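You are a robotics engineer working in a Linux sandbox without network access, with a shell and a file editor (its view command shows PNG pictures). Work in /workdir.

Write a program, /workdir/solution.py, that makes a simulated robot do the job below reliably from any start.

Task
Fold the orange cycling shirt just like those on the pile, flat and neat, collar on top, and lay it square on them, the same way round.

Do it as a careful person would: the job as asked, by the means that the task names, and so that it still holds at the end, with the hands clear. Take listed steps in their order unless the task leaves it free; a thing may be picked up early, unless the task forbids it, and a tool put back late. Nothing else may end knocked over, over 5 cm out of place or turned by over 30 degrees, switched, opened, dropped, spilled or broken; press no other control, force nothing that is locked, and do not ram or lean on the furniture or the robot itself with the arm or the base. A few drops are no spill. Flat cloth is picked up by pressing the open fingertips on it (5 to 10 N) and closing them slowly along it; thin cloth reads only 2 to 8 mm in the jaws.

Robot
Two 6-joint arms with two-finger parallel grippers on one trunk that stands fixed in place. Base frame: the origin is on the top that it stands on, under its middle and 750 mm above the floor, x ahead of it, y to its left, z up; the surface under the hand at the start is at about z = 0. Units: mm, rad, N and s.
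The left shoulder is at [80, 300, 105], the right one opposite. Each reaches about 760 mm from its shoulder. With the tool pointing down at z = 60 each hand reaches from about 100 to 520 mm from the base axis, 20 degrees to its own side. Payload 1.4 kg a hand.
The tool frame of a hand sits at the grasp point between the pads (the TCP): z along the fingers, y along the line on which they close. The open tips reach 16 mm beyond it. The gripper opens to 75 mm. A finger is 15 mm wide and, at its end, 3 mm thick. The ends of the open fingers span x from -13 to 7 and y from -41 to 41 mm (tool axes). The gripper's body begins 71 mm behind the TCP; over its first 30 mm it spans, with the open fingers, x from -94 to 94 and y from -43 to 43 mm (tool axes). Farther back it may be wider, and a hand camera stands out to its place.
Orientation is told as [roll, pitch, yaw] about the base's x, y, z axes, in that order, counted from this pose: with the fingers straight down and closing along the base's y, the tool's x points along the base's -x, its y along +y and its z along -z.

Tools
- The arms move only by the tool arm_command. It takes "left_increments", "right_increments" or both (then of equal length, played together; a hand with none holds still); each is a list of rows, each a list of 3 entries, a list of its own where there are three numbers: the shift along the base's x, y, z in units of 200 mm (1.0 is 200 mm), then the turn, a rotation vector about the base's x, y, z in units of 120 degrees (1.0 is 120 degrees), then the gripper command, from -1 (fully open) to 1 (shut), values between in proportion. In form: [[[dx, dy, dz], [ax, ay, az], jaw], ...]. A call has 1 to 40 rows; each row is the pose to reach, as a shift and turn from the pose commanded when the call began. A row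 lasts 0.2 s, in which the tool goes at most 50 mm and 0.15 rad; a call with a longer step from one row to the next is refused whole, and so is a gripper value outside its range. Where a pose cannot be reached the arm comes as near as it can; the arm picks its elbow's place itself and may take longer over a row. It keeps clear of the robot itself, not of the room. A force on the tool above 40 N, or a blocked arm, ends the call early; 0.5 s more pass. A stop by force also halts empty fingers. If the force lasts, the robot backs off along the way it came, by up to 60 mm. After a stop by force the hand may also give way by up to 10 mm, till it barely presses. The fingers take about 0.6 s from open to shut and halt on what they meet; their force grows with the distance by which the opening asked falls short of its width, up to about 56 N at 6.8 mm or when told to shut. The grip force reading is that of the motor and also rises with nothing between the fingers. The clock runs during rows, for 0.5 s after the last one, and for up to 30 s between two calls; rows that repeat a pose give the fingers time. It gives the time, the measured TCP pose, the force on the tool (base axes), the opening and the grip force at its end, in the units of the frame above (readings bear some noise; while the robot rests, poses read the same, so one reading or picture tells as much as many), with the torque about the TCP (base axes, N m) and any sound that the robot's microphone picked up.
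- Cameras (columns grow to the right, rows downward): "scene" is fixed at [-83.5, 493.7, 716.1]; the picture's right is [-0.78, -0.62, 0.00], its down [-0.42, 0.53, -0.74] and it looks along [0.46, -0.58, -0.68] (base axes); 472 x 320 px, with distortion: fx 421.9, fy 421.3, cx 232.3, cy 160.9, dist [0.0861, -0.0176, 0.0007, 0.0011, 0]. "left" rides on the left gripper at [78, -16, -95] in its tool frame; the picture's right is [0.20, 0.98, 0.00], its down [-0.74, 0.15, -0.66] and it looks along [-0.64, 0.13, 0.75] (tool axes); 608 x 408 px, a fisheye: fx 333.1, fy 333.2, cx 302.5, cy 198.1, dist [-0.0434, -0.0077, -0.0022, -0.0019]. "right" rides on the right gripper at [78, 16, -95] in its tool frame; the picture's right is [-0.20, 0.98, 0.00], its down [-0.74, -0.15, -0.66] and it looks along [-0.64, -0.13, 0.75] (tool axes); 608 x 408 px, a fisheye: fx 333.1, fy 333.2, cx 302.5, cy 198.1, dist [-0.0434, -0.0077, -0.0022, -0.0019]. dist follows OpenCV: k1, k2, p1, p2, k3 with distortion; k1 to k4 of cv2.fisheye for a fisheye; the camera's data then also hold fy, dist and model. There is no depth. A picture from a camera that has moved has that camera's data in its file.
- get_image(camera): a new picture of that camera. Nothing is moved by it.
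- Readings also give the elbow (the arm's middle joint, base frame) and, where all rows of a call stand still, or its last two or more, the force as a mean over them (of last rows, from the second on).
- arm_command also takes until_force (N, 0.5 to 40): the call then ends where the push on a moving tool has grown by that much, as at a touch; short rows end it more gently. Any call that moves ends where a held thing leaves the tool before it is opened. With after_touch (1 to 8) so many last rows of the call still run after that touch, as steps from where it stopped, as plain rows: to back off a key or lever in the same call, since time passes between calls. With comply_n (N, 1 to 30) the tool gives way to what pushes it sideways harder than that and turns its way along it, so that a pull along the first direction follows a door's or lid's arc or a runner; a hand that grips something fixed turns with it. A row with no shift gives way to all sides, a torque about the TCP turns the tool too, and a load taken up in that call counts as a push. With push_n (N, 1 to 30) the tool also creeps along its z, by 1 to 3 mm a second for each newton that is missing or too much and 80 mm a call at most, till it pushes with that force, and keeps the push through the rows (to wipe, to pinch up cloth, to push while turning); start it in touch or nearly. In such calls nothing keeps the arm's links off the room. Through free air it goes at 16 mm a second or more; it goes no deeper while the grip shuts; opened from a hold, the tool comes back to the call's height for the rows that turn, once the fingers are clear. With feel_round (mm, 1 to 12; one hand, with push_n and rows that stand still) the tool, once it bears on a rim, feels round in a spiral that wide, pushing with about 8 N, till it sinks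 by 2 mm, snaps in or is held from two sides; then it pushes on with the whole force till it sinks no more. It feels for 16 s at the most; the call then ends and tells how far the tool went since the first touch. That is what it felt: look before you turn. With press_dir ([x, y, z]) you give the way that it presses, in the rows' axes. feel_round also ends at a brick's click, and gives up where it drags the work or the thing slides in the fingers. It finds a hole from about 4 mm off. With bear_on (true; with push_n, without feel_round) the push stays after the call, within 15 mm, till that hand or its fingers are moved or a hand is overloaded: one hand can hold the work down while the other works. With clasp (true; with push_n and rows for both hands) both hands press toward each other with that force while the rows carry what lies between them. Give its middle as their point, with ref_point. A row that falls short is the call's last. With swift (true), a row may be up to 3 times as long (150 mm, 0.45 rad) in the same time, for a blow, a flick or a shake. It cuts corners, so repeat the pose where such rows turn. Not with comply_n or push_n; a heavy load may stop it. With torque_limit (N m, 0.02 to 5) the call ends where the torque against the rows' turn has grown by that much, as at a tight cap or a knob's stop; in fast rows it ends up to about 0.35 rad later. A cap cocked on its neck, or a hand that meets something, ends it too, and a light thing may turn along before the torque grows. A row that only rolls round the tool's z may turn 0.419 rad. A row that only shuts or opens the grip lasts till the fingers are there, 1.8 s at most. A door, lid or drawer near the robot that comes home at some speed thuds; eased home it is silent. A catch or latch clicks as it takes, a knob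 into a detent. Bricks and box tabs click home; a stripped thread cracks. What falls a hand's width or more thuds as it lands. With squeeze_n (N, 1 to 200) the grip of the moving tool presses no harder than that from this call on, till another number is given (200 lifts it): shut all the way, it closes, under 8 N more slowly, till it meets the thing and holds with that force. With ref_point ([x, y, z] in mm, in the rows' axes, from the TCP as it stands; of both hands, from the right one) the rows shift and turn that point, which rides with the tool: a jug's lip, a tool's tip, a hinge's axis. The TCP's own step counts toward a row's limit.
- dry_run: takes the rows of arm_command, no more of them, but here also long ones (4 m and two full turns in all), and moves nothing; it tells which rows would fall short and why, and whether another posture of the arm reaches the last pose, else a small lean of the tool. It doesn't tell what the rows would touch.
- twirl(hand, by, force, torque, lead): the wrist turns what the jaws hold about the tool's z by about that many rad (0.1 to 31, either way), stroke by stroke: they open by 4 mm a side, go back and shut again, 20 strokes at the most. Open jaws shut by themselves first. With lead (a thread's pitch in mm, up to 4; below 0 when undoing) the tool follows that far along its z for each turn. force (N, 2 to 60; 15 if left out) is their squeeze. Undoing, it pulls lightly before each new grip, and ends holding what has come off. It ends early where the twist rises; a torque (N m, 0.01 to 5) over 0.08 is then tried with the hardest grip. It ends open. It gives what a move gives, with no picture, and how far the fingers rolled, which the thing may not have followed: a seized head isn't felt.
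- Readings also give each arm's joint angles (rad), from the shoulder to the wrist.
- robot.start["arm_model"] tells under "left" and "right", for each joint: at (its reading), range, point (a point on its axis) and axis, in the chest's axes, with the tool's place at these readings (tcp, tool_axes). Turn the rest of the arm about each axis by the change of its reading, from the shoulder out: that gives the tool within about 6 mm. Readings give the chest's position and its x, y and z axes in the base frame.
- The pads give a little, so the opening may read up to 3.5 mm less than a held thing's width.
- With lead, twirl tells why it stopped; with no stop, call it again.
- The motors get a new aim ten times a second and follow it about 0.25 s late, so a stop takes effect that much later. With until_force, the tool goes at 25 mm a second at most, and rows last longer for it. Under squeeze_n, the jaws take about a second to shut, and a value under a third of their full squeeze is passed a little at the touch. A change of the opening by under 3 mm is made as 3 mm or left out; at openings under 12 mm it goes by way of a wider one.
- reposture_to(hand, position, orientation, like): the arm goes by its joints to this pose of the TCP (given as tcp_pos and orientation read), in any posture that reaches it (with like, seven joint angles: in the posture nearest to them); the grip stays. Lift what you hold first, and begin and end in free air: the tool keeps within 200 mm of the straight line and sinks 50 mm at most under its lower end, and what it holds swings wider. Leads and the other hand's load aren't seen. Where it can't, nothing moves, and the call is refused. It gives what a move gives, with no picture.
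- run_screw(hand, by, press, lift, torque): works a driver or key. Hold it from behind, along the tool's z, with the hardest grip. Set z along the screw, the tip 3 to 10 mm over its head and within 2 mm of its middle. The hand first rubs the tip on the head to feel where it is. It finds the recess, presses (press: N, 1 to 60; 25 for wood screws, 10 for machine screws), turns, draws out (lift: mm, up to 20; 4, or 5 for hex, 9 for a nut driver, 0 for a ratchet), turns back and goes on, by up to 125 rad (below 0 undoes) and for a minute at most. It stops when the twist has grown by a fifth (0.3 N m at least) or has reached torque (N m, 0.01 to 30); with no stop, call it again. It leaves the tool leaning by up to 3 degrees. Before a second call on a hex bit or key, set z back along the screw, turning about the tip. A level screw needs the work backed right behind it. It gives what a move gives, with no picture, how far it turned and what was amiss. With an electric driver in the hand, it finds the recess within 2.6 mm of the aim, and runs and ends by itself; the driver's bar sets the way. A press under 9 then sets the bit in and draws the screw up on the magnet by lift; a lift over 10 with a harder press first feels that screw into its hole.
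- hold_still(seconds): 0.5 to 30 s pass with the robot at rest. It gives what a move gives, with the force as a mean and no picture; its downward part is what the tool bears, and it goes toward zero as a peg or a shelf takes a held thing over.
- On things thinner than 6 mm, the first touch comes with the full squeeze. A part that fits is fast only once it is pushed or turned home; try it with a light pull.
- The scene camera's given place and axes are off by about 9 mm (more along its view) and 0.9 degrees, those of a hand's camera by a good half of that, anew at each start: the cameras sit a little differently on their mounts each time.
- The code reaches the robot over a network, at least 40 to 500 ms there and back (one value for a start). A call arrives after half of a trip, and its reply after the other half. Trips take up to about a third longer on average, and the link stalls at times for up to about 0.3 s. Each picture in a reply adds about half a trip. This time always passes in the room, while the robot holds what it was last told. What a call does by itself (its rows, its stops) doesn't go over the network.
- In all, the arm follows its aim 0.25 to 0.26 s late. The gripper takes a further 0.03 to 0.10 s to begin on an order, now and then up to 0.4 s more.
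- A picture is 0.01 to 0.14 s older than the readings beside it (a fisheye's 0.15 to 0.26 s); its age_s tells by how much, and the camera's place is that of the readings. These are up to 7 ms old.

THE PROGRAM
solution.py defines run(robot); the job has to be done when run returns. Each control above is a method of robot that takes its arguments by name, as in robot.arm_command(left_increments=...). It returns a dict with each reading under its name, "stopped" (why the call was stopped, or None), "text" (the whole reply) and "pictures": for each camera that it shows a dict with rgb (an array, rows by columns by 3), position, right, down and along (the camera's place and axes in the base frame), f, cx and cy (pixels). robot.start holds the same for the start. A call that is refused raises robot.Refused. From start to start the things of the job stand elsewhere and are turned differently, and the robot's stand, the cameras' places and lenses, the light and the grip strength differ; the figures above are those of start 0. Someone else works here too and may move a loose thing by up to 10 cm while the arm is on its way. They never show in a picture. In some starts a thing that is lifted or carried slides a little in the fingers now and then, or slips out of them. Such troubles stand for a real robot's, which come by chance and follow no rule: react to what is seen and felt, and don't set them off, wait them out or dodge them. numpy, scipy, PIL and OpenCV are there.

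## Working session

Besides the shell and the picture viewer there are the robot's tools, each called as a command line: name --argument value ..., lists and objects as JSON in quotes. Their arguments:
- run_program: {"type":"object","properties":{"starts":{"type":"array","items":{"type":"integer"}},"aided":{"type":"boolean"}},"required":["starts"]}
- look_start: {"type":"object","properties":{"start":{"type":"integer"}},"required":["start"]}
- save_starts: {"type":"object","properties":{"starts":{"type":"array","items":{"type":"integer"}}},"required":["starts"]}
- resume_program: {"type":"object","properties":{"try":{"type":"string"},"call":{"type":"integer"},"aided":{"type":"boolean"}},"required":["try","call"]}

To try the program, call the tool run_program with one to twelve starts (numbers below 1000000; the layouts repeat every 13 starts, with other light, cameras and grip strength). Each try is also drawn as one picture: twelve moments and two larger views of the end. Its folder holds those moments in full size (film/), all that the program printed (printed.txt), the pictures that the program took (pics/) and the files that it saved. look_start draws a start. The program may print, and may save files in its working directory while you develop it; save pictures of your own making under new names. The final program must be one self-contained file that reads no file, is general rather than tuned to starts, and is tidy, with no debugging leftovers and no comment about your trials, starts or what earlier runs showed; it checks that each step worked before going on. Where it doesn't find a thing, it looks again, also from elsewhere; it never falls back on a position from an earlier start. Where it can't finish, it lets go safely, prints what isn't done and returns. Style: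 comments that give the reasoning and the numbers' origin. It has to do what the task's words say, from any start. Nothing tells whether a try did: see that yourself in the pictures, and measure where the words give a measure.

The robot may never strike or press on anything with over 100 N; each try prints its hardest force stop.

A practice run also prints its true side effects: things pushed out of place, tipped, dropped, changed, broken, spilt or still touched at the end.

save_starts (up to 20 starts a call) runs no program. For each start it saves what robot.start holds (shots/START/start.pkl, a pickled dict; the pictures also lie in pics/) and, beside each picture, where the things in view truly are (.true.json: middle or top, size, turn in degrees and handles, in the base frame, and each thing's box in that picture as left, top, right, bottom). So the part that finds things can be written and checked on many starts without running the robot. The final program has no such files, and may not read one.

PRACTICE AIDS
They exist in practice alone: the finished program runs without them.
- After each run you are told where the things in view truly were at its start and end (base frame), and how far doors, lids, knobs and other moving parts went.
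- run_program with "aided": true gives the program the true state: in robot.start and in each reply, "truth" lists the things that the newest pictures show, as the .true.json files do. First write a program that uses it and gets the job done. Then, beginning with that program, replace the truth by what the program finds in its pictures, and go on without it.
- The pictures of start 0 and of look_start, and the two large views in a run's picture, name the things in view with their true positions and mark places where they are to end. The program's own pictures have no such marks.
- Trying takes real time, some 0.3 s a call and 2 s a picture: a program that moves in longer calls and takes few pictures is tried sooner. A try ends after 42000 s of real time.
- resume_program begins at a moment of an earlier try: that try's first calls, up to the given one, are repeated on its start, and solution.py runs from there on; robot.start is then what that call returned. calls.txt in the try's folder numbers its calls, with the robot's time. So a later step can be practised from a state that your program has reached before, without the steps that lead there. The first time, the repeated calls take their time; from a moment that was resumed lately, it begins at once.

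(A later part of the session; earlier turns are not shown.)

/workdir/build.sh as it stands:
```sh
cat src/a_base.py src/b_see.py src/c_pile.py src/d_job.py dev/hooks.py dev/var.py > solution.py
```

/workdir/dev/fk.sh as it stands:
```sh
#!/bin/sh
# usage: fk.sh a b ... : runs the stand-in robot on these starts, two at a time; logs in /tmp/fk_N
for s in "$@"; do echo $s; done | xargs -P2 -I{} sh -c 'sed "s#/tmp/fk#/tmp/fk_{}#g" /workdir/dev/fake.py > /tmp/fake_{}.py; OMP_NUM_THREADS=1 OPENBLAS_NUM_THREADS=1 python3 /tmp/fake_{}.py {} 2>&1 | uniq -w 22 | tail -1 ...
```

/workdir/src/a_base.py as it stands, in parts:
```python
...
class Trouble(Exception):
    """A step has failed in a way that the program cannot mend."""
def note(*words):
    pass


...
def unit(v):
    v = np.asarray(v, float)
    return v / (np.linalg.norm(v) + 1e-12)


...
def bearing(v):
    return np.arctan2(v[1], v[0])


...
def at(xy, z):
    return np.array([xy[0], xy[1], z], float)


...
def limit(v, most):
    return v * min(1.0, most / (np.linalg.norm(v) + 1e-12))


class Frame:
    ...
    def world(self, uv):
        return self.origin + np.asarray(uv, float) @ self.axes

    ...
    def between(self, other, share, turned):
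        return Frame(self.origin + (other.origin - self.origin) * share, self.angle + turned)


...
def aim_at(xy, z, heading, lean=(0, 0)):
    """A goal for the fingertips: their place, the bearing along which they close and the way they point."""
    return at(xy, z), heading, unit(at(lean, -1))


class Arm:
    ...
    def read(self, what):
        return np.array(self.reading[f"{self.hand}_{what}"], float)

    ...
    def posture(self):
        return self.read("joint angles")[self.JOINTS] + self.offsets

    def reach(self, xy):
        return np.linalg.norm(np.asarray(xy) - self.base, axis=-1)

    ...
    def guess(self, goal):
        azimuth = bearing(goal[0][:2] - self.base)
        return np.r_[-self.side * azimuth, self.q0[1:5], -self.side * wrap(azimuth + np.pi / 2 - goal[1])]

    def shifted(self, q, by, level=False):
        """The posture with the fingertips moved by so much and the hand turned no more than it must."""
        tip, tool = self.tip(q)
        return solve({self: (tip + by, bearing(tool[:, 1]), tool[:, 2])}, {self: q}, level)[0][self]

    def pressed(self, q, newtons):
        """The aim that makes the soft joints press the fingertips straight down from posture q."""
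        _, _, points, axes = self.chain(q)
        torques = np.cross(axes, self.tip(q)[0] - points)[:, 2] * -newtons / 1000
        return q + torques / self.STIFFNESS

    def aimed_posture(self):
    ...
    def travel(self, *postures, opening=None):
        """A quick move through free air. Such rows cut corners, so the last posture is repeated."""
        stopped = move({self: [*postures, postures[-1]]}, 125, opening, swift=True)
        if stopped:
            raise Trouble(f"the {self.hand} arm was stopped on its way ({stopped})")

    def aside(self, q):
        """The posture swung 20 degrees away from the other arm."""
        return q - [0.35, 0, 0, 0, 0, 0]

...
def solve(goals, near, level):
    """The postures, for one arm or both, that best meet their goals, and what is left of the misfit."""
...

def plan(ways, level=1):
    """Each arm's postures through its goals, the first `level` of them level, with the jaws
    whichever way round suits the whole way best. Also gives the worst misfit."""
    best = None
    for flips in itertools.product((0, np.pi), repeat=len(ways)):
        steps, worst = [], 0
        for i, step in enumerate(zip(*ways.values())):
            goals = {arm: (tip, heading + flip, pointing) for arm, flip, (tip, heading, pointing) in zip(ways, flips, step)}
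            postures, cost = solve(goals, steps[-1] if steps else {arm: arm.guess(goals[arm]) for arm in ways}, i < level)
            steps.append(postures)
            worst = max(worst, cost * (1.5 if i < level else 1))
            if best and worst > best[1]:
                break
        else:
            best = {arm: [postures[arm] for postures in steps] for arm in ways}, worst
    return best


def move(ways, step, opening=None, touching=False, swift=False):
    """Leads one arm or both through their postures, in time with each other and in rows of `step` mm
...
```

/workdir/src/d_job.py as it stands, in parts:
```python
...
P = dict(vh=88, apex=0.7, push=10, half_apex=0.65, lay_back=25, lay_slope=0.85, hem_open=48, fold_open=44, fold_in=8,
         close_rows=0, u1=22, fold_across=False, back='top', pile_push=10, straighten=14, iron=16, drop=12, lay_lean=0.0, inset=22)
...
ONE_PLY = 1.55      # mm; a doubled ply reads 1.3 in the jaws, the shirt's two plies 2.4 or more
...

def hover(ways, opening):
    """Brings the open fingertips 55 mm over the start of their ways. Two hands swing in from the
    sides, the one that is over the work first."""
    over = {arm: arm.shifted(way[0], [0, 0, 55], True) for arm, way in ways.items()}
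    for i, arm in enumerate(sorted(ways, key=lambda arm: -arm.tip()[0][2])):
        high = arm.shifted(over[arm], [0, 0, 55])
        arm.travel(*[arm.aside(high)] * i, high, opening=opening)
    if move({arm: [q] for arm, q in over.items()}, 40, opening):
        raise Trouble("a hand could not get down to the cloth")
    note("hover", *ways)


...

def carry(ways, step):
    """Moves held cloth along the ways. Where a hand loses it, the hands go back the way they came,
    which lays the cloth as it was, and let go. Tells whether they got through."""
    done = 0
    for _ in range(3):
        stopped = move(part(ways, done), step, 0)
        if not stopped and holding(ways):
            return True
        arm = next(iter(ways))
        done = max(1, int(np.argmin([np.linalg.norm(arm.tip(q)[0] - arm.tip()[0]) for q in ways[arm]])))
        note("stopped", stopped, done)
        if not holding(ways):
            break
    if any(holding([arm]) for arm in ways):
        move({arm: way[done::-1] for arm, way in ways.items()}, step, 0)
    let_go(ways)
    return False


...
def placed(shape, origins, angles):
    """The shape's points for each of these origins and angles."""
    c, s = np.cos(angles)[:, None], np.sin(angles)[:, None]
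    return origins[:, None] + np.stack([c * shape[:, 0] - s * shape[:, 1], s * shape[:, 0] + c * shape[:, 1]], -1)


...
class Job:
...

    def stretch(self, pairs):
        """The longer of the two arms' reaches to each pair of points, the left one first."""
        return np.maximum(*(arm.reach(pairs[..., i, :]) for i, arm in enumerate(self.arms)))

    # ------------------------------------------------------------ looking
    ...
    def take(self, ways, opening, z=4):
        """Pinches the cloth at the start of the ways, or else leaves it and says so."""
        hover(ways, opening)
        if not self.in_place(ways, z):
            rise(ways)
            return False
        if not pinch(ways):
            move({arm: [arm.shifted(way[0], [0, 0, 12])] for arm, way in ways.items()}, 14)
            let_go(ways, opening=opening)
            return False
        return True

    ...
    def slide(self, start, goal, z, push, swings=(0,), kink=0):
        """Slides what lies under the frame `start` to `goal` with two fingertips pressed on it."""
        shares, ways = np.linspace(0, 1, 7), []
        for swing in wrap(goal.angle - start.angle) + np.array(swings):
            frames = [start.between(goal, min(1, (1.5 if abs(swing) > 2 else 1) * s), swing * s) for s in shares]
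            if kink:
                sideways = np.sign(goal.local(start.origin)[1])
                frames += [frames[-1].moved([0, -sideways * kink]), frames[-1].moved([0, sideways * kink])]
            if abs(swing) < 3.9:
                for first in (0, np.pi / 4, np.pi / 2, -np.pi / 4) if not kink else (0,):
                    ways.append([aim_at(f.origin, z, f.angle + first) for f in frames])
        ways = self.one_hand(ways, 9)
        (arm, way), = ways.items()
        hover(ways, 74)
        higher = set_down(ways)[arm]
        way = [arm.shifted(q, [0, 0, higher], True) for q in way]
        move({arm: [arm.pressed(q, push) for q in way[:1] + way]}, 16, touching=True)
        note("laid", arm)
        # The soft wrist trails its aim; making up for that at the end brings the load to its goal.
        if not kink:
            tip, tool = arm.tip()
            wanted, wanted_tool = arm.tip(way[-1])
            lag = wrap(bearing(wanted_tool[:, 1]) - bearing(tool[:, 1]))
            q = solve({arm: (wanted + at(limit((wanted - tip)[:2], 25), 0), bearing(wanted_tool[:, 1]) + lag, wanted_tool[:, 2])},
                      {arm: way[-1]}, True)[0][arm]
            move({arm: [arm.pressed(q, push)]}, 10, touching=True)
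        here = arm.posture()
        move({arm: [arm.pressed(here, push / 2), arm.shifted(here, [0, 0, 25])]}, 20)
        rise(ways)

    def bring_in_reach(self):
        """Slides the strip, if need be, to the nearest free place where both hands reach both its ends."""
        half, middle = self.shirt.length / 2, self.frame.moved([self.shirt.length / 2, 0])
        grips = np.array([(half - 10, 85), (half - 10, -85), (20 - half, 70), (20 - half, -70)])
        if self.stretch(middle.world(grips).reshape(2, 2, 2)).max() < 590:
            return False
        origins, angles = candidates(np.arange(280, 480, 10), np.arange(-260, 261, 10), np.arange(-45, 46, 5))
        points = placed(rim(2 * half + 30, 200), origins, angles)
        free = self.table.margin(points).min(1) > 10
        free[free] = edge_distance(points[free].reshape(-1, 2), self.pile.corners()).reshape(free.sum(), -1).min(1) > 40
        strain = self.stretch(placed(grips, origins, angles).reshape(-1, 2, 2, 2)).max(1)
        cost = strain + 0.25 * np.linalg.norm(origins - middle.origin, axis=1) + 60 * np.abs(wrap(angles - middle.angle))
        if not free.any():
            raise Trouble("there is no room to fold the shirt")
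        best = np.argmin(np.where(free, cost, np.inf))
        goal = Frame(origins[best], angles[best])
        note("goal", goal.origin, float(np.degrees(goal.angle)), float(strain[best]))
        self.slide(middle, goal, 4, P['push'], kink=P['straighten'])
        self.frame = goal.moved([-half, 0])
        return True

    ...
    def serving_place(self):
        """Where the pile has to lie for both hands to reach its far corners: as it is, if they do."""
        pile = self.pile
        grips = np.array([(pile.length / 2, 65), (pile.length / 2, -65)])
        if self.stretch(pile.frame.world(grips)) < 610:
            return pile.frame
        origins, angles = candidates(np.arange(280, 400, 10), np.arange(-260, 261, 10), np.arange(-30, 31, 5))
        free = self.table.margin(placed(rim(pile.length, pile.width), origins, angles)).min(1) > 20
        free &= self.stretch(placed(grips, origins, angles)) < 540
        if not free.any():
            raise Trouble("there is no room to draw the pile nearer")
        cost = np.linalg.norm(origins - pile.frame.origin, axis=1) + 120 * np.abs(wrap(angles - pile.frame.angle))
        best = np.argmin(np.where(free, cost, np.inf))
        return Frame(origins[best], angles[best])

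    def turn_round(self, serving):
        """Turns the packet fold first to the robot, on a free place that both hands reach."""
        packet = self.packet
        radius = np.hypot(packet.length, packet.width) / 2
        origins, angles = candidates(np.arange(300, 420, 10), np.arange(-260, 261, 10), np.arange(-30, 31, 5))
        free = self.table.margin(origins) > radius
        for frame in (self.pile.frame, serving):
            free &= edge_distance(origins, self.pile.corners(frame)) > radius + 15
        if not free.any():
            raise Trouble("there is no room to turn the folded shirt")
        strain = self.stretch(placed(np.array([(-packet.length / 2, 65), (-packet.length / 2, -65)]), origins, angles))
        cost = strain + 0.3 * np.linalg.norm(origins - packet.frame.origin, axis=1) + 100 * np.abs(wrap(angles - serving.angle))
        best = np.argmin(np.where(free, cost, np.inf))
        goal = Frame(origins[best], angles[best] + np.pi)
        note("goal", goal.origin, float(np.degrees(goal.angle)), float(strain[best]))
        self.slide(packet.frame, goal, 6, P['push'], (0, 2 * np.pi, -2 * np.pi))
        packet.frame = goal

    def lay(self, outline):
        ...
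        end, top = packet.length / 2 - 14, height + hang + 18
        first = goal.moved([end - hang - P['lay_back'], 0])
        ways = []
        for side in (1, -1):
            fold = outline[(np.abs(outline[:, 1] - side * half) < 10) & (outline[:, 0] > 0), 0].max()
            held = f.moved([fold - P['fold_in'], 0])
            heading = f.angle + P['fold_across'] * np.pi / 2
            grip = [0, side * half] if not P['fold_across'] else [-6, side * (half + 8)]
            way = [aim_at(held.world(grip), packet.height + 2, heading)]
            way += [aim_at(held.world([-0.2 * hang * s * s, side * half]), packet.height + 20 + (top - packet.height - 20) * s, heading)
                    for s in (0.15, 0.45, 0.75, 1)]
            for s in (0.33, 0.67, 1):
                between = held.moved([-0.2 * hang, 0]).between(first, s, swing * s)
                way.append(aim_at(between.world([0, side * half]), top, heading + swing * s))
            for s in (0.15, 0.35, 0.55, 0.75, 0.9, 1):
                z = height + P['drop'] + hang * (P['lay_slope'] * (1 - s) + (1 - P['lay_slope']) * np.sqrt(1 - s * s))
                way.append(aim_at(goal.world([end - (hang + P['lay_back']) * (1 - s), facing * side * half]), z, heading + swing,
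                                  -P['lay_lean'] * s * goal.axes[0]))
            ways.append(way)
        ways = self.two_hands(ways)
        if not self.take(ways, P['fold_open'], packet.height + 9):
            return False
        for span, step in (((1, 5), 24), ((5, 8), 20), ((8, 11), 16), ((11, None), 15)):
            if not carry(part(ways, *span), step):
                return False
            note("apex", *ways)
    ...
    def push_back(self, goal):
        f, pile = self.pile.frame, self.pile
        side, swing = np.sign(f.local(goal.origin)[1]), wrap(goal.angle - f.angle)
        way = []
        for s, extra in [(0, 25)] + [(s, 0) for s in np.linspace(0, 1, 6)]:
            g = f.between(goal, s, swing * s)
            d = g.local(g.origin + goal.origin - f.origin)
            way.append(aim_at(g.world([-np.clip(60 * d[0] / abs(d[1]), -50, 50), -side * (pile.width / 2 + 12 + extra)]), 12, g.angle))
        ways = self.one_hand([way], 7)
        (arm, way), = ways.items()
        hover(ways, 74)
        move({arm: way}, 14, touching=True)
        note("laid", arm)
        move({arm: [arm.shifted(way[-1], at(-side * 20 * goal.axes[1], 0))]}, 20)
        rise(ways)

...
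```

```bash
cd /workdir && python3 - <<'E'
s=open('src/d_job.py').read()
s=s.replace('''    def stretch(self, pairs):
        """The longer of the two arms' reaches to each pair of points, the left one first."""
        return np.maximum(*(arm.reach(pairs[..., i, :]) for i, arm in enumerate(self.arms)))
''','''    def strain(self, grips):
        """How far the worst of the grips, left and right hand's in turn, lies from the middle of
        the arms' reach, which is easy from 220 to 540 mm."""
        return np.maximum(*(np.abs(arm.reach(grips[..., i::2, :]) - 380).max(-1) for i, arm in enumerate(self.arms)))
''')
s=s.replace("if self.stretch(middle.world(grips).reshape(2, 2, 2)).max() < 590:","if self.strain(middle.world(grips)) < 215:")
s=s.replace("strain = self.stretch(placed(grips, origins, angles).reshape(-1, 2, 2, 2)).max(1)","strain = self.strain(placed(grips, origins, angles))")
s=s.replace('''        grips = np.array([(pile.length / 2, 65), (pile.length / 2, -65)])
        if self.stretch(pile.frame.world(grips)) < 610:''','''        grips = np.array([(u, v) for u in (pile.length / 2 - 14, -pile.length / 2 - 25) for v in (65, -65)])
        if self.strain(pile.frame.world(grips)) < 225:''')
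s=s.replace("free &= self.stretch(placed(grips, origins, angles)) < 540","free &= self.strain(placed(grips, origins, angles)) < 170")
s=s.replace("strain = self.stretch(placed(np.array([(-packet.length / 2, 65), (-packet.length / 2, -65)]), origins, angles))","strain = self.strain(placed(np.array([(-packet.length / 2, 65), (-packet.length / 2, -65)]), origins, angles))")
# lean toward each other while laying
s=s.replace("way = [aim_at(held.world(grip), packet.height + 2, heading)]","inward = -0.25 * side\n            way = [aim_at(held.world(grip), packet.height + 2, heading, inward * f.axes[1])]")
s=s.replace("(top - packet.height - 20) * s, heading)\n","(top - packet.height - 20) * s, heading, inward * f.axes[1])\n")
s=s.replace("top, heading + swing * s))","top, heading + swing * s, inward * between.axes[1]))")
s=s.replace("-P['lay_lean'] * s * goal.axes[0]))","facing * inward * goal.axes[1] - P['lay_lean'] * s * goal.axes[0]))")
open('src/d_job.py','w').write(s)
s=open('src/a_base.py').read()
s=s.replace('''            postures, cost = solve(goals, steps[-1] if steps else {arm: arm.guess(goals[arm]) for arm in ways}, i < level)
''','''            near = steps[-1] if steps else {arm: solve({arm: goal}, {arm: arm.guess(goal)}, True)[0][arm] for arm, goal in goals.items()}
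            postures, cost = solve(goals, near, i < level)
''')
open('src/a_base.py','w').write(s)
E
sh build.sh; dev/fk.sh 0 5 2 1 10 8 11 7; grep -h PLANDETAIL /tmp/fk_2/log.txt | tail -14| cut -c13-170
```

```text
start 0 sim 199 cpu 14.9 l1.4 r11.4 lr7.4 GOAL [300. -40.] 150.0 97.83 l0.0 GOAL [360. 210.] -30.0 l0.0 lr19.7 l0.0
start 5 sim 184 cpu 17.9 r0.0 r0.0 GOAL [ 360. -150.] 45.0 179.39 r0.0 lr11.7 GOAL [ 410. -110.] 210.0 85.26 r0.0 lr13.3
start 2 sim 202 cpu 17.6 l6.8 r8.2 lr5.1 GOAL [ 390. -120.] 210.0 106.31 r0.0 GOAL [300. 120.] 30.0 l0.0 lr16.3 l0.0
start 1 sim 200 cpu 16.8 l6.4 r0.0 lr8.0 GOAL [300. -40.] 150.0 97.78 r0.0 GOAL [360. 210.] -30.0 l0.0 lr19.5 l0.0
   !!! arms close 17 lay 2 5 False
   !!! arms close 13 lay 3 5 False
   !!! arms close 12 lay 4 5 False
   !!! arms close 10 lay 0 2 False
   !!! arms close 8 lay 1 2 False
start 10 sim 181 cpu 14.7 r0.0 r3.3 GOAL [ 380. -190.] 35.0 181.9 r0.0 lr13.8 GOAL [410. -70.] 210.0 71.67 r0.0 lr12.6
start 8 sim 196 cpu 14.0 r4.7 r2.5 lr6.0 GOAL [300. -40.] 150.0 97.54 l0.0 GOAL [360. 210.] -30.0 l0.0 lr19.9 l0.0
   !!! arms close 15 lay 6 13 False
start 11 sim 183 cpu 14.2 r0.0 r0.0 GOAL [ 380. -190.] 35.0 181.86 r0.0 lr13.7 GOAL [410. -80.] 210.0 75.55 r0.0 lr12.3
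start 7 sim 198 cpu 14.8 l5.4 r8.5 lr5.2 GOAL [300. -40.] 150.0 97.69 l0.0 GOAL [360. 210.] -30.0 l0.0 lr19.6 l0.0
 [ 267. -116.    2.] [ 332. -229.    2.] sep 131 gap 32 2 7 -19/  0 cam 0.9  15/  0 cam 1.0 [1.1 0.6 1.4 0.8 1.6 0.1] [-0.   0.3  2.   1.   1.3  1. ]
 [ 267. -116.   59.] [ 333. -229.   59.] sep 131 gap 32 4 7 -17/  1 cam 1.0  16/ -1 cam 1.0 [1.1 0.6 1.2 1.  1.6 0.1] [-0.   0.3  1.8  1.2  1.3  1. ]
 [ 274. -112.  136.] [ 340. -225.  136.] sep 131 gap 32 2 7 -20/  1 cam 0.9  15/  3 cam 1.0 [1.1 0.6 0.9 1.3 1.6 0. ] [-0.   0.2  1.6  1.5  1.3  1. ]
 [ 287. -104.  213.] [ 353. -217.  213.] sep 131 gap 35 4 7 -29/ -0 cam 0.9   8/ 18 cam 1.0 [1.1 0.5 0.8 1.3 1.6 0. ] [-0.   0.   1.5  1.5  1.3  1.1]
 [304. -94. 277.] [ 369. -208.  277.] sep 131 gap 65 4 7 -41/  1 cam 0.8   4/ 29 cam 1.0 [ 1.   0.4  0.8  1.3  1.6 -0. ] [ 0.  -0.   1.3  1.5  1.3  1.1]
 [251. -28. 277.] [ 317. -141.  277.] sep 131 gap 60 4 7 -31/  0 cam 0.9  11/ 27 cam 1.0 [ 1.   0.2  0.9  1.5  1.6 -0. ] [ 0.2 -0.1  1.4  1.5  1.2  1.3]
 [197.  40. 277.] [262. -73. 277.] sep 131 gap 66 2 7 -30/ -1 cam 0.9  18/ 22 cam 1.0 [ 1.1 -0.1  1.2  1.5  1.6  0. ] [ 0.5 -0.2  1.4  1.5  1.3  1.6]
 [145. 106. 277.] [210.  -7. 277.] sep 130 gap 83 2 7 -36/  6 cam 0.8  22/ 15 cam 0.9 [ 1.3 -0.4  1.5  1.5  1.8  0.4] [ 0.8 -0.1  1.4  1.5  1.3  1.9]
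 [176. 124. 243.] [241.  11. 243.] sep 130 gap 53 2 7 -27/ 12 cam 0.8  19/ 11 cam 0.9 [ 1.2 -0.4  1.6  1.5  1.8  0.3] [0.8 0.1 1.3 1.5 1.3 1.9]
 [217. 148. 205.] [283.  35. 205.] sep 130 gap 32 2 7 -19/ -4 cam 0.9  18/  7 cam 1.0 [ 0.7 -0.3  1.7  1.5  1.4 -0.4] [0.8 0.3 1.2 1.5 1.3 1.8]
 [259. 172. 165.] [324.  59. 165.] sep 131 gap 32 2 7 -19/ -1 cam 0.9  17/  4 cam 1.0 [ 0.5 -0.2  1.8  1.3  1.4 -0.5] [0.7 0.5 1.  1.5 1.3 1.8]
 [300. 196. 123.] [366.  83. 123.] sep 131 gap 32 4 7 -17/ -0 cam 1.0  18/  3 cam 1.0 [ 0.4 -0.1  1.9  1.2  1.4 -0.7] [0.7 0.8 0.8 1.5 1.3 1.8]
 [331. 214.  88.] [397. 101.  88.] sep 131 gap 32 4 7 -16/  1 cam 1.0  19/  6 cam 0.9 [ 0.3 -0.   1.9  1.   1.4 -0.7] [0.7 0.9 0.8 1.4 1.3 1.8]
 [352. 226.  56.] [418. 113.  56.] sep 131 gap 32 4 7 -17/  0 cam 1.0  19/  8 cam 0.9 [ 0.2  0.   2.   0.9  1.4 -0.8] [0.7 1.  0.8 1.2 1.3 1.7]
```

```bash
cd /workdir && python3 - <<'E'
s=open('src/a_base.py').read()
a=s.index("    def shifted(self"); b=s.index("    def pressed(self")
s=s[:a]+s[b:]
s=s.replace('''def plan(ways, level=1):''','''def shifted(postures, by, level=False):
    """The postures with the fingertips moved by so much (all alike, or a row for each arm) and the
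    hands turned no more than they must."""
    goals = {}
    for (arm, q), step in zip(postures.items(), np.broadcast_to(by, (len(postures), 3))):
        tip, tool = arm.tip(q)
        goals[arm] = tip + step, bearing(tool[:, 1]), tool[:, 2]
    return solve(goals, postures, level)[0]


def through(*steps):
    """The ways that lead through these postures."""
    return {arm: [step[arm] for step in steps] for arm in steps[0]}


def plan(ways, level=1):''')
s=s.replace("best = {arm: [postures[arm] for postures in steps] for arm in ways}, worst","best = through(*steps), worst")
open('src/a_base.py','w').write(s)
s=open('src/d_job.py').read()
a=s.index("def hover("); b=s.index("def carry(")
s=s[:a]+'''def step_of(ways, i):
    return {arm: way[i] for arm, way in ways.items()}


def pressing(postures, newtons):
    return {arm: arm.pressed(q, newtons) for arm, q in postures.items()}


def hover(grips, opening):
    """Brings the open fingertips 55 mm over their grips. Two hands swing in from the sides, the one
    that is over the work first."""
    over = shifted(grips, [0, 0, 55], True)
    high = shifted(over, [0, 0, 55])
    for i, arm in enumerate(sorted(grips, key=lambda arm: -arm.tip()[0][2])):
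        arm.travel(*[arm.aside(high[arm])] * i, high[arm], opening=opening)
    if move(through(over), 40, opening):
        raise Trouble("a hand could not get down to the cloth")
    note("hover", *grips)


def set_down(grips):
    """Lowers the fingertips till they touch. Returns by how much each is higher than planned."""
    # Leaning, the 20 mm wide tips touch with a corner.
    depths = [[0, 0, 10 * abs(arm.tip(q)[1][2, 0]) - 4] for arm, q in grips.items()]
    move(through(shifted(grips, depths, True)), 16, touching=True)
    return [[0, 0, arm.tip()[0][2] - arm.tip(q)[0][2]] for arm, q in grips.items()]


def pinch(grips, opening):
    """Presses the hovering fingertips on the cloth, closes them slowly and lifts a little.
    Tells whether each hand has both plies."""
    touch = shifted(grips, set_down(grips), True)
    if P['close_rows']:
        n = P['close_rows']
        rows = through(*(pressing(touch, P['push'] + 0.6 * (-1)**i) for i in range(n + 3)))
        move(rows, 16, [opening] * 2 + list(np.linspace(opening, 0, n + 1)[1:]) + [0], touching=True)
    else:
        move(through(*[pressing(touch, P['push'])] * 9), 16, [opening] + list(np.linspace(opening, 0, 8)), touching=True)
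    note("shut", *grips)
    move(through(shifted(grips, [0, 0, 24], True)), 14, 0)
    note("pinched", *grips)
    return holding(grips, ONE_PLY)


def holding(arms, least=0.5):
    return all(arm.read("finger_gap") > least for arm in arms)


def aimed(arms):
    return {arm: arm.aimed_posture() for arm in arms}


def rise(arms):
    """Up to 120 mm at least, from where a quick move clears the pile."""
    move(through(shifted(aimed(arms), [[0, 0, max(45, 120 - arm.tip()[0][2])] for arm in arms])), 35)


def let_go(arms, forward=np.zeros(2), opening=30, iron=0):
    """Opens while moving on by `forward`, so that no finger rakes the flap back, and rises."""
    now, clear = aimed(arms), forward + iron * unit(forward)
    steps = [shifted(now, by) for by in (at(forward / 2, 0), at(forward, 0), at(clear, 0), at(clear, 14))]
    move(through(*steps), 15, [opening / 2] + [opening] * 3)
    rise(arms)


'''+s[b:]
s=s.replace('''        hover(ways, opening)
        if not self.in_place''','''        grips = step_of(ways, 0)
        hover(grips, opening)
        if not self.in_place''')
s=s.replace('''        if not pinch(ways):
            move({arm: [arm.shifted(way[0], [0, 0, 12])] for arm, way in ways.items()}, 14)''','''        if not pinch(grips, opening):
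            move(through(shifted(grips, [0, 0, 12])), 14)''')
a=s.index("        (arm, way), = ways.items()\n        hover(ways, 74)\n        higher"); b=s.index("    def bring_in_reach")
s=s[:a]+'''        (arm, way), = ways.items()
        hover({arm: way[0]}, 74)
        higher = set_down({arm: way[0]})
        steps = [shifted({arm: q}, higher, True) for q in way]
        move(through(*(pressing(step, push) for step in steps[:1] + steps)), 16, touching=True)
        note("laid", arm)
        # The soft wrist trails its aim; making up for that at the end brings the load to its goal.
        if not kink:
            tip, tool = arm.tip()
            wanted, wanted_tool = arm.tip(steps[-1][arm])
            heading = 2 * bearing(wanted_tool[:, 1]) - bearing(tool[:, 1])
            beyond = solve({arm: (wanted + at(limit((wanted - tip)[:2], 25), 0), heading, wanted_tool[:, 2])}, steps[-1], True)[0]
            move(through(pressing(beyond, push)), 10, touching=True)
        here = {arm: arm.posture()}
        move(through(pressing(here, push / 2), shifted(here, [0, 0, 25])), 20)
        rise(ways)

'''+s[b:]
s=s.replace('''        hover(ways, 74)
        move({arm: way}, 14, touching=True)''','''        hover({arm: way[0]}, 74)
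        move({arm: way}, 14, touching=True)''')
s=s.replace("move({arm: [arm.shifted(way[-1], at(-side * 20 * goal.axes[1], 0))]}, 20)","move(through(shifted({arm: way[-1]}, at(-side * 20 * goal.axes[1], 0))), 20)")
s=s.replace("        hover({arm: way[0]}, 74)\n        move({arm: way}, 14","        hover(shifted({arm: way[0]}, [0, 0, 30]), 74)\n        move({arm: way}, 14")
open('src/d_job.py','w').write(s)
E
grep -n "arm.shifted" src/*.py; cat > dev/var.py <<'E'
SNAP=dict(fold_in_half=('laid',),lay=('pinched','apex'),push_back=('laid',)); SCENE=('lay',)
VARIANTS={0:{},1:dict(close_rows=12,back='side'),2:dict(fold_across=True),3:dict(close_rows=12,lay_lean=.3,back='side',inset=16),
7:dict(iron=0,lay_back=10,pile_push=14),8:dict(close_rows=12,lay_back=45,vh=80),4:{},5:dict(close_rows=12,inset=16),6:dict(fold_across=True,straighten=22),
10:dict(lay_lean=.3,vh=80),11:dict(close_rows=12,iron=0,lay_slope=.6),12:dict(straighten=8,fold_open=56,fold_in=12)}
E
sh build.sh; dev/fk.sh 0 1 2 3 7 8 4 5 6 10 11 12
```

```text
start 0 sim 197 cpu 18.6 l1.4 r11.4 lr7.4 GOAL [300. -40.] 150.0 97.83 l0.0 GOAL [360. 210.] -30.0 l0.0 lr19.7 l0.0
start 1 sim 202 cpu 19.2 l6.4 r0.0 lr8.0 GOAL [300. -40.] 150.0 97.78 r0.0 GOAL [360. 210.] -30.0 l0.0 lr19.5 l0.0
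start 3 sim 199 cpu 15.7 l5.9 r0.1 lr7.7 GOAL [300. -40.] 150.0 97.65 r0.0 GOAL [360. 210.] -30.0 l0.0 lr19.5 l0.0
start 2 sim 202 cpu 19.7 l6.8 r8.2 lr5.1 GOAL [ 390. -120.] 210.0 106.31 r0.0 GOAL [300. 120.] 30.0 l0.0 lr12.8 l0.0
start 7 sim 196 cpu 15.1 l5.4 r8.5 lr5.2 GOAL [300. -40.] 150.0 97.69 l0.0 GOAL [360. 210.] -30.0 l0.0 lr19.1 l0.0
start 8 sim 201 cpu 21.1 r4.7 r2.5 lr6.0 GOAL [300. -40.] 150.0 97.54 l0.0 GOAL [360. 210.] -30.0 l0.0 lr20.8 l0.0
start 4 sim 178 cpu 19.5 r0.0 r1.7 GOAL [ 360. -150.] 45.0 179.12 r0.0 lr11.6 GOAL [410. -90.] 210.0 78.96 r0.0 lr12.8
start 5 sim 188 cpu 16.2 r0.0 r0.0 GOAL [ 360. -150.] 45.0 179.39 r0.0 lr11.7 GOAL [ 410. -110.] 210.0 85.26 r0.0 lr13.1
start 6 sim 185 cpu 15.3 r0.0 r0.0 GOAL [ 380. -210.] 30.0 185.4 r0.0 lr17.3 GOAL [ 410. -110.] 210.0 85.35 r0.0 lr12.6
   !!! arms close 16 lay 1 12 False
start 10 sim 180 cpu 18.4 r0.0 r3.3 GOAL [ 380. -190.] 35.0 181.9 r0.0 lr13.8 GOAL [410. -70.] 210.0 71.67 r0.0 lr14.7
   !!! arms close 17 lay 5 14 False
   !!! arms close 12 lay 6 14 False
   !!! arms close 18 lay 7 14 False
start 11 sim 187 cpu 21.8 r0.0 r0.0 GOAL [ 380. -190.] 35.0 181.86 r0.0 lr13.7 GOAL [410. -80.] 210.0 75.55 r0.0 lr12.3
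start 12 sim 179 cpu 20.9 r0.0 r0.0 GOAL [ 360. -150.] 45.0 179.19 r0.0 lr11.7 GOAL [ 410. -100.] 210.0 82.02 r0.0 lr13.4
```

run_program --starts '[0,1,2,3,7,8,4,5,6,10,11,12]' --aided true

```text
start 0: the program ran to its end; ended at 215 s after 127 calls; force stops 0; side effects: shirt pile was pushed out of place; picture: runs/010_start0/film.png
truly, at the start (base frame, mm): orange cycling shirt middle [280.0, -11.0, 2.0], its own corners (two of the hem, then the upper outer ends) [[526.0, 133.0, 2.0], [495.0, -199.0, 2.0], [143.0, -252.0, 3.0], [189.0, 251.0, 3.0]], the middle of its top edge [78.0, 8.0, 2.0], 100% lying open; folded blue shirt middle [341.0, 448.0, 31.0], turned 63.0 degrees; folded yellow shirt middle [337.0, 455.0, 10.0], turned 60.0 degrees
truly, at the end (base frame, mm): orange cycling shirt middle [358.0, 315.0, 39.0], its own corners (two of the hem, then the upper outer ends) [[208.0, 287.0, 62.0], [335.0, 371.0, 2.0], [311.0, 282.0, 49.0], [362.0, 379.0, 17.0]], the middle of its top edge [281.0, 377.0, 5.0], 27% lying open; folded blue shirt middle [337.0, 224.0, 31.0], turned 59.0 degrees; folded yellow shirt middle [335.0, 233.0, 10.0], turned 57.0 degrees
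stop fold_sleeve stopped in row 9 (right hand): the held thing left the tool;
stop fold_in_half stopped in row 10 (left hand): the held thing left the tool;
stop fold_in_half stopped in row 10 (left hand): the held thing left the tool;

start 1: the program ran to its end; ended at 290 s after 163 calls; force stops 0; side effects: none; picture: runs/010_start1/film.png
truly, at the start (base frame, mm): orange cycling shirt middle [297.0, 34.0, 2.0], its own corners (two of the hem, then the upper outer ends) [[529.0, 200.0, 2.0], [528.0, -133.0, 2.0], [182.0, -218.0, 3.0], [183.0, 287.0, 3.0]], the middle of its top edge [94.0, 34.0, 2.0], 100% lying open; folded blue shirt middle [287.0, 499.0, 31.0], turned 101.0 degrees; folded yellow shirt middle [273.0, 498.0, 10.0], turned 99.0 degrees
truly, at the end (base frame, mm): orange cycling shirt middle [273.0, 502.0, 55.0], its own corners (two of the hem, then the upper outer ends) [[171.0, 430.0, 54.0], [189.0, 607.0, 43.0], [205.0, 490.0, 53.0], [236.0, 543.0, 55.0]], the middle of its top edge [173.0, 499.0, 48.0], 27% lying open; folded blue shirt middle [270.0, 513.0, 31.0], turned 80.0 degrees
truly, parts that move: olive e-bike rear brake lever turns from 0 (shut) to 24 (open) degrees: -0 at the start, -0 to -0 on the way, -0 at the end
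stop lay stopped in row 4 (left hand): the held thing left the tool; 
stop lay stopped in row 4 (left hand): the held thing left the tool; 
failed lay

start 2: the program ran to its end; ended at 319 s after 149 calls; force stops 0; side effects: shirt pile was pushed out of place; picture: runs/010_start2/film.png
truly, at the start (base frame, mm): orange cycling shirt middle [274.0, -3.0, 2.0], its own corners (two of the hem, then the upper outer ends) [[509.0, 159.0, 2.0], [502.0, -174.0, 2.0], [154.0, -253.0, 3.0], [164.0, 252.0, 3.0]], the middle of its top edge [71.0, 1.0, 2.0], 100% lying open; folded blue shirt middle [323.0, 481.0, 31.0], turned 121.0 degrees; folded yellow shirt middle [310.0, 486.0, 10.0], turned 118.0 degrees
truly, at the end (base frame, mm): orange cycling shirt middle [318.0, 407.0, 17.0], its own corners (two of the hem, then the upper outer ends) [[335.0, 267.0, 2.0], [236.0, 394.0, 1.0], [207.0, 403.0, 27.0], [271.0, 322.0, 1.0]], the middle of its top edge [205.0, 365.0, 20.0], 30% lying open; folded blue shirt middle [308.0, 121.0, 31.0], turned 120.0 degrees; folded yellow shirt middle [296.0, 127.0, 10.0], turned 117.0 degrees
truly, parts that move: olive e-bike rear brake lever turns from 0 (shut) to 24 (open) degrees: -0 at the start, -0 to -0 on the way, -0 at the end
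stop fold_in_half stopped in row 9 (right hand): the held thing left the tool;
stop fold_in_half stopped in row 9 (right hand): the held thing left the tool;

start 3: the program ran to its end; ended at 247 s after 147 calls; force stops 0; side effects: none; picture: runs/010_start3/film.png
truly, at the start (base frame, mm): orange cycling shirt middle [297.0, 11.0, 2.0], its own corners (two of the hem, then the upper outer ends) [[521.0, 187.0, 2.0], [535.0, -146.0, 2.0], [193.0, -246.0, 3.0], [172.0, 258.0, 3.0]], the middle of its top edge [94.0, 2.0, 2.0], 100% lying open; folded blue shirt middle [295.0, 458.0, 31.0], turned 63.0 degrees; folded yellow shirt middle [292.0, 465.0, 10.0], turned 60.0 degrees
truly, at the end (base frame, mm): orange cycling shirt middle [378.0, 432.0, 52.0], its own corners (two of the hem, then the upper outer ends) [[258.0, 461.0, 49.0], [360.0, 595.0, 36.0], [330.0, 431.0, 49.0], [374.0, 490.0, 51.0]], the middle of its top edge [303.0, 498.0, 59.0], 29% lying open; folded blue shirt middle [342.0, 457.0, 31.0], turned 44.0 degrees; folded yellow shirt middle [343.0, 467.0, 10.0], turned 42.0 degrees
truly, parts that move: olive e-bike rear brake lever turns from 0 (shut) to 24 (open) degrees: -0 at the start, -0 to -0 on the way, -0 at the end

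start 7: the program ran to its end; ended at 122 s after 68 calls; force stops 0; side effects: bike shirt is still touched; picture: runs/010_start7/film.png
truly, at the start (base frame, mm): orange cycling shirt middle [278.0, -9.0, 2.0], its own corners (two of the hem, then the upper outer ends) [[511.0, 155.0, 2.0], [508.0, -178.0, 2.0], [160.0, -260.0, 3.0], [167.0, 244.0, 3.0]], the middle of its top edge [75.0, -7.0, 2.0], 100% lying open; folded blue shirt middle [282.0, 479.0, 31.0], turned 66.0 degrees; folded yellow shirt middle [277.0, 485.0, 10.0], turned 64.0 degrees
truly, at the end (base frame, mm): orange cycling shirt middle [162.0, -11.0, 15.0], its own corners (two of the hem, then the upper outer ends) [[48.0, 33.0, 35.0], [59.0, -36.0, 28.0], [150.0, 41.0, 16.0], [163.0, -82.0, 10.0]], the middle of its top edge [73.0, -7.0, 2.0], 25% lying open; folded blue shirt middle [282.0, 479.0, 31.0], turned 66.0 degrees; folded yellow shirt middle [277.0, 485.0, 10.0], turned 64.0 degrees
Not done: the left arm was stopped on its way (the left hand fell short)

start 8: the program ran to its end; ended at 225 s after 148 calls; force stops 0; side effects: shirt pile was pushed out of place; picture: runs/010_start8/film.png
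truly, at the start (base frame, mm): orange cycling shirt middle [284.0, -15.0, 2.0], its own corners (two of the hem, then the upper outer ends) [[499.0, 173.0, 2.0], [530.0, -159.0, 2.0], [193.0, -277.0, 3.0], [146.0, 226.0, 3.0]], the middle of its top edge [82.0, -34.0, 2.0], 100% lying open; folded blue shirt middle [338.0, 400.0, 31.0], turned 86.0 degrees; folded yellow shirt middle [328.0, 412.0, 10.0], turned 83.0 degrees
truly, at the end (base frame, mm): orange cycling shirt middle [374.0, 304.0, 50.0], its own corners (two of the hem, then the upper outer ends) [[244.0, 290.0, 49.0], [334.0, 364.0, 22.0], [309.0, 283.0, 52.0], [356.0, 356.0, 53.0]], the middle of its top edge [283.0, 353.0, 38.0], 26% lying open; folded yellow shirt middle [339.0, 371.0, 10.0], turned 80.0 degrees; folded blue shirt middle [351.0, 232.0, 26.0], turned 64.0 degrees

start 4: the program ran to its end; ended at 342 s after 170 calls; force stops 0; side effects: none; picture: runs/010_start4/film.png
truly, at the start (base frame, mm): orange cycling shirt middle [429.0, -236.0, 2.0], its own corners (two of the hem, then the upper outer ends) [[448.0, 49.0, 2.0], [705.0, -163.0, 2.0], [552.0, -485.0, 3.0], [162.0, -165.0, 3.0]], the middle of its top edge [301.0, -393.0, 2.0], 100% lying open; folded blue shirt middle [285.0, 125.0, 31.0], turned 130.0 degrees; folded yellow shirt middle [269.0, 127.0, 10.0], turned 128.0 degrees
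truly, at the end (base frame, mm): orange cycling shirt middle [277.0, 120.0, 51.0], its own corners (two of the hem, then the upper outer ends) [[295.0, 4.0, 15.0], [181.0, 182.0, 3.0], [236.0, 88.0, 49.0], [232.0, 11.0, 40.0]], the middle of its top edge [163.0, 86.0, 31.0], 37% lying open; olive e-bike rear brake lever middle [9.0, -475.0, 332.0], turned to -0.0 degrees (shut 0.0, open 24.0); folded blue shirt middle [285.0, 125.0, 31.0], turned 130.0 degrees
truly, parts that move: olive e-bike rear brake lever turns from 0 (shut) to 24 (open) degrees: -0 at the start, -0 to -0 on the way, -0 at the end
stop fold_sleeve stopped in row 10 (right hand): the held thing left the tool
stop tuck_in stopped in row 4 (right hand): the held thing left the tool;
failed fold_in_half
stop fold_in_half stopped in row 3 (left hand): the arm was blocked (arm near 
stop fold_in_half stopped in row 3 (left hand): the arm was blocked (arm near 
failed lay

start 5: the program ran to its end; ended at 204 s after 109 calls; force stops 0; side effects: none; picture: runs/010_start5/film.png
truly, at the start (base frame, mm): orange cycling shirt middle [410.0, -261.0, 2.0], its own corners (two of the hem, then the upper outer ends) [[453.0, 22.0, 2.0], [691.0, -211.0, 2.0], [510.0, -519.0, 3.0], [149.0, -166.0, 3.0]], the middle of its top edge [268.0, -405.0, 2.0], 100% lying open; folded blue shirt middle [271.0, 107.0, 31.0], turned 139.0 degrees; folded yellow shirt middle [258.0, 101.0, 10.0], turned 136.0 degrees
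truly, at the end (base frame, mm): orange cycling shirt middle [398.0, -139.0, 13.0], its own corners (two of the hem, then the upper outer ends) [[451.0, -193.0, 21.0], [457.0, -89.0, 28.0], [386.0, -205.0, 10.0], [406.0, -71.0, 7.0]], the middle of its top edge [483.0, -160.0, 2.0], 24% lying open; folded blue shirt middle [271.0, 107.0, 31.0], turned 139.0 degrees; folded yellow shirt middle [258.0, 101.0, 10.0], turned 136.0 degrees
truly, parts that move: olive e-bike rear brake lever turns from 0 (shut) to 24 (open) degrees: -0 at the start, -0 to -0 on the way, -0 at the end
stop fold_in_half stopped in row 2 (left hand): the arm was blocked (arm near 
stop fold_in_half stopped in row 2 (left hand): the arm was blocked (arm near 
failed lay
failed lay
Not done: the folded shirt could not be lifted

start 6: the program ran to its end; ended at 243 s after 124 calls; force stops 0; side effects: none; picture: runs/010_start6/film.png
truly, at the start (base frame, mm): orange cycling shirt middle [468.0, -263.0, 2.0], its own corners (two of the hem, then the upper outer ends) [[584.0, -2.0, 2.0], [752.0, -290.0, 2.0], [497.0, -537.0, 2.0], [241.0, -103.0, 3.0]], the middle of its top edge [293.0, -365.0, 2.0], 100% lying open; folded blue shirt middle [270.0, 106.0, 31.0], turned 137.0 degrees; folded yellow shirt middle [257.0, 103.0, 10.0], turned 135.0 degrees
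truly, at the end (base frame, mm): orange cycling shirt middle [313.0, 147.0, 44.0], its own corners (two of the hem, then the upper outer ends) [[374.0, 51.0, 2.0], [149.0, 124.0, 23.0], [152.0, 95.0, 48.0], [288.0, 122.0, 47.0]], the middle of its top edge [340.0, 38.0, 38.0], 33% lying open; olive e-bike rear brake lever middle [9.0, -475.0, 332.0], turned to -0.0 degrees (shut 0.0, open 24.0); folded blue shirt middle [273.0, 109.0, 31.0], turned 138.0 degrees; folded yellow shirt middle [259.0, 105.0, 10.0], turned 135.0 degrees
truly, parts that move: olive e-bike rear brake lever turns from 0 (shut) to 24 (open) degrees: -0 at the start, -0 to -0 on the way, -0 at the end
stop fold_sleeve stopped in row 8 (right hand): the held thing left the tool;
stop lay stopped in row 9 (left hand): the held thing left the tool; 
stop lay stopped in row 9 (left hand): the held thing left the tool;

start 10: the program ran to its end; ended at 165 s after 82 calls; force stops 0; side effects: none; picture: runs/010_start10/film.png
truly, at the start (base frame, mm): orange cycling shirt middle [448.0, -278.0, 2.0], its own corners (two of the hem, then the upper outer ends) [[526.0, -3.0, 2.0], [733.0, -264.0, 2.0], [516.0, -546.0, 3.0], [202.0, -151.0, 3.0]], the middle of its top edge [290.0, -404.0, 2.0], 100% lying open; folded blue shirt middle [266.0, 142.0, 31.0], turned 139.0 degrees; folded yellow shirt middle [253.0, 136.0, 10.0], turned 136.0 degrees
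truly, at the end (base frame, mm): orange cycling shirt middle [399.0, -227.0, 28.0], its own corners (two of the hem, then the upper outer ends) [[379.0, -317.0, 7.0], [467.0, -162.0, 1.0], [421.0, -164.0, 1.0], [451.0, -271.0, 1.0]], the middle of its top edge [364.0, -179.0, 3.0], 18% lying open; folded blue shirt middle [266.0, 142.0, 31.0], turned 139.0 degrees; folded yellow shirt middle [253.0, 136.0, 10.0], turned 136.0 degrees; olive e-bike rear brake lever middle [9.0, -475.0, 332.0], turned to -0.0 degrees (shut 0.0, open 24.0)
truly, parts that move: olive e-bike rear brake lever turns from 0 (shut) to 24 (open) degrees: -0 at the start, -0 to -0 on the way, -0 at the end
Not done: the left arm was stopped on its way (the left hand fell short)

start 11: the program ran to its end; ended at 137 s after 79 calls; force stops 0; side effects: none; picture: runs/010_start11/film.png
truly, at the start (base frame, mm): orange cycling shirt middle [431.0, -251.0, 2.0], its own corners (two of the hem, then the upper outer ends) [[508.0, 24.0, 2.0], [716.0, -235.0, 2.0], [500.0, -519.0, 3.0], [184.0, -126.0, 3.0]], the middle of its top edge [273.0, -378.0, 2.0], 100% lying open; folded blue shirt middle [240.0, 99.0, 31.0], turned 129.0 degrees; folded yellow shirt middle [224.0, 103.0, 10.0], turned 126.0 degrees
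truly, at the end (base frame, mm): orange cycling shirt middle [328.0, -213.0, 12.0], its own corners (two of the hem, then the upper outer ends) [[407.0, -62.0, 5.0], [492.0, -239.0, 5.0], [240.0, -245.0, 20.0], [322.0, -301.0, 6.0]], the middle of its top edge [215.0, -326.0, 2.0], 41% lying open; folded blue shirt middle [240.0, 99.0, 31.0], turned 129.0 degrees; folded yellow shirt middle [224.0, 103.0, 10.0], turned 126.0 degrees
truly, parts that move: olive e-bike rear brake lever turns from 0 (shut) to 24 (open) degrees: -0 at the start, -0 to -0 on the way, -0 at the end
failed fold_in_half
meric.py", line 57, in _wrapfunc
    return bound(*args, **kwds)
ValueError: attempt to get argmax of an empty sequence

start 12: the program ran to its end; ended at 141 s after 68 calls; force stops 0; side effects: none; picture: runs/010_start12/film.png
truly, at the start (base frame, mm): orange cycling shirt middle [420.0, -245.0, 2.0], its own corners (two of the hem, then the upper outer ends) [[440.0, 39.0, 2.0], [696.0, -173.0, 2.0], [542.0, -494.0, 3.0], [153.0, -173.0, 3.0]], the middle of its top edge [291.0, -401.0, 2.0], 100% lying open; folded blue shirt middle [284.0, 119.0, 31.0], turned 134.0 degrees; folded yellow shirt middle [270.0, 119.0, 10.0], turned 132.0 degrees
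truly, at the end (base frame, mm): orange cycling shirt middle [313.0, -246.0, 18.0], its own corners (two of the hem, then the upper outer ends) [[317.0, -182.0, 32.0], [383.0, -261.0, 32.0], [251.0, -232.0, 19.0], [296.0, -297.0, 13.0]], the middle of its top edge [222.0, -327.0, 2.0], 24% lying open; folded blue shirt middle [284.0, 119.0, 31.0], turned 134.0 degrees; folded yellow shirt middle [270.0, 119.0, 10.0], turned 132.0 degrees
truly, parts that move: olive e-bike rear brake lever turns from 0 (shut) to 24 (open) degrees: -0 at the start, -0 to -0 on the way, -0 at the end
stop fold_sleeve stopped in row 10 (right hand): the held thing left the tool
stop fold_in_half stopped in row 2 (left hand): the arm was blocked (arm near 
stop fold_in_half stopped in row 2 (left hand): the arm was blocked (arm near 
failed fold_in_half
meric.py", line 57, in _wrapfunc
    return bound(*args, **kwds)
ValueError: attempt to get argmax of an empty sequence
```

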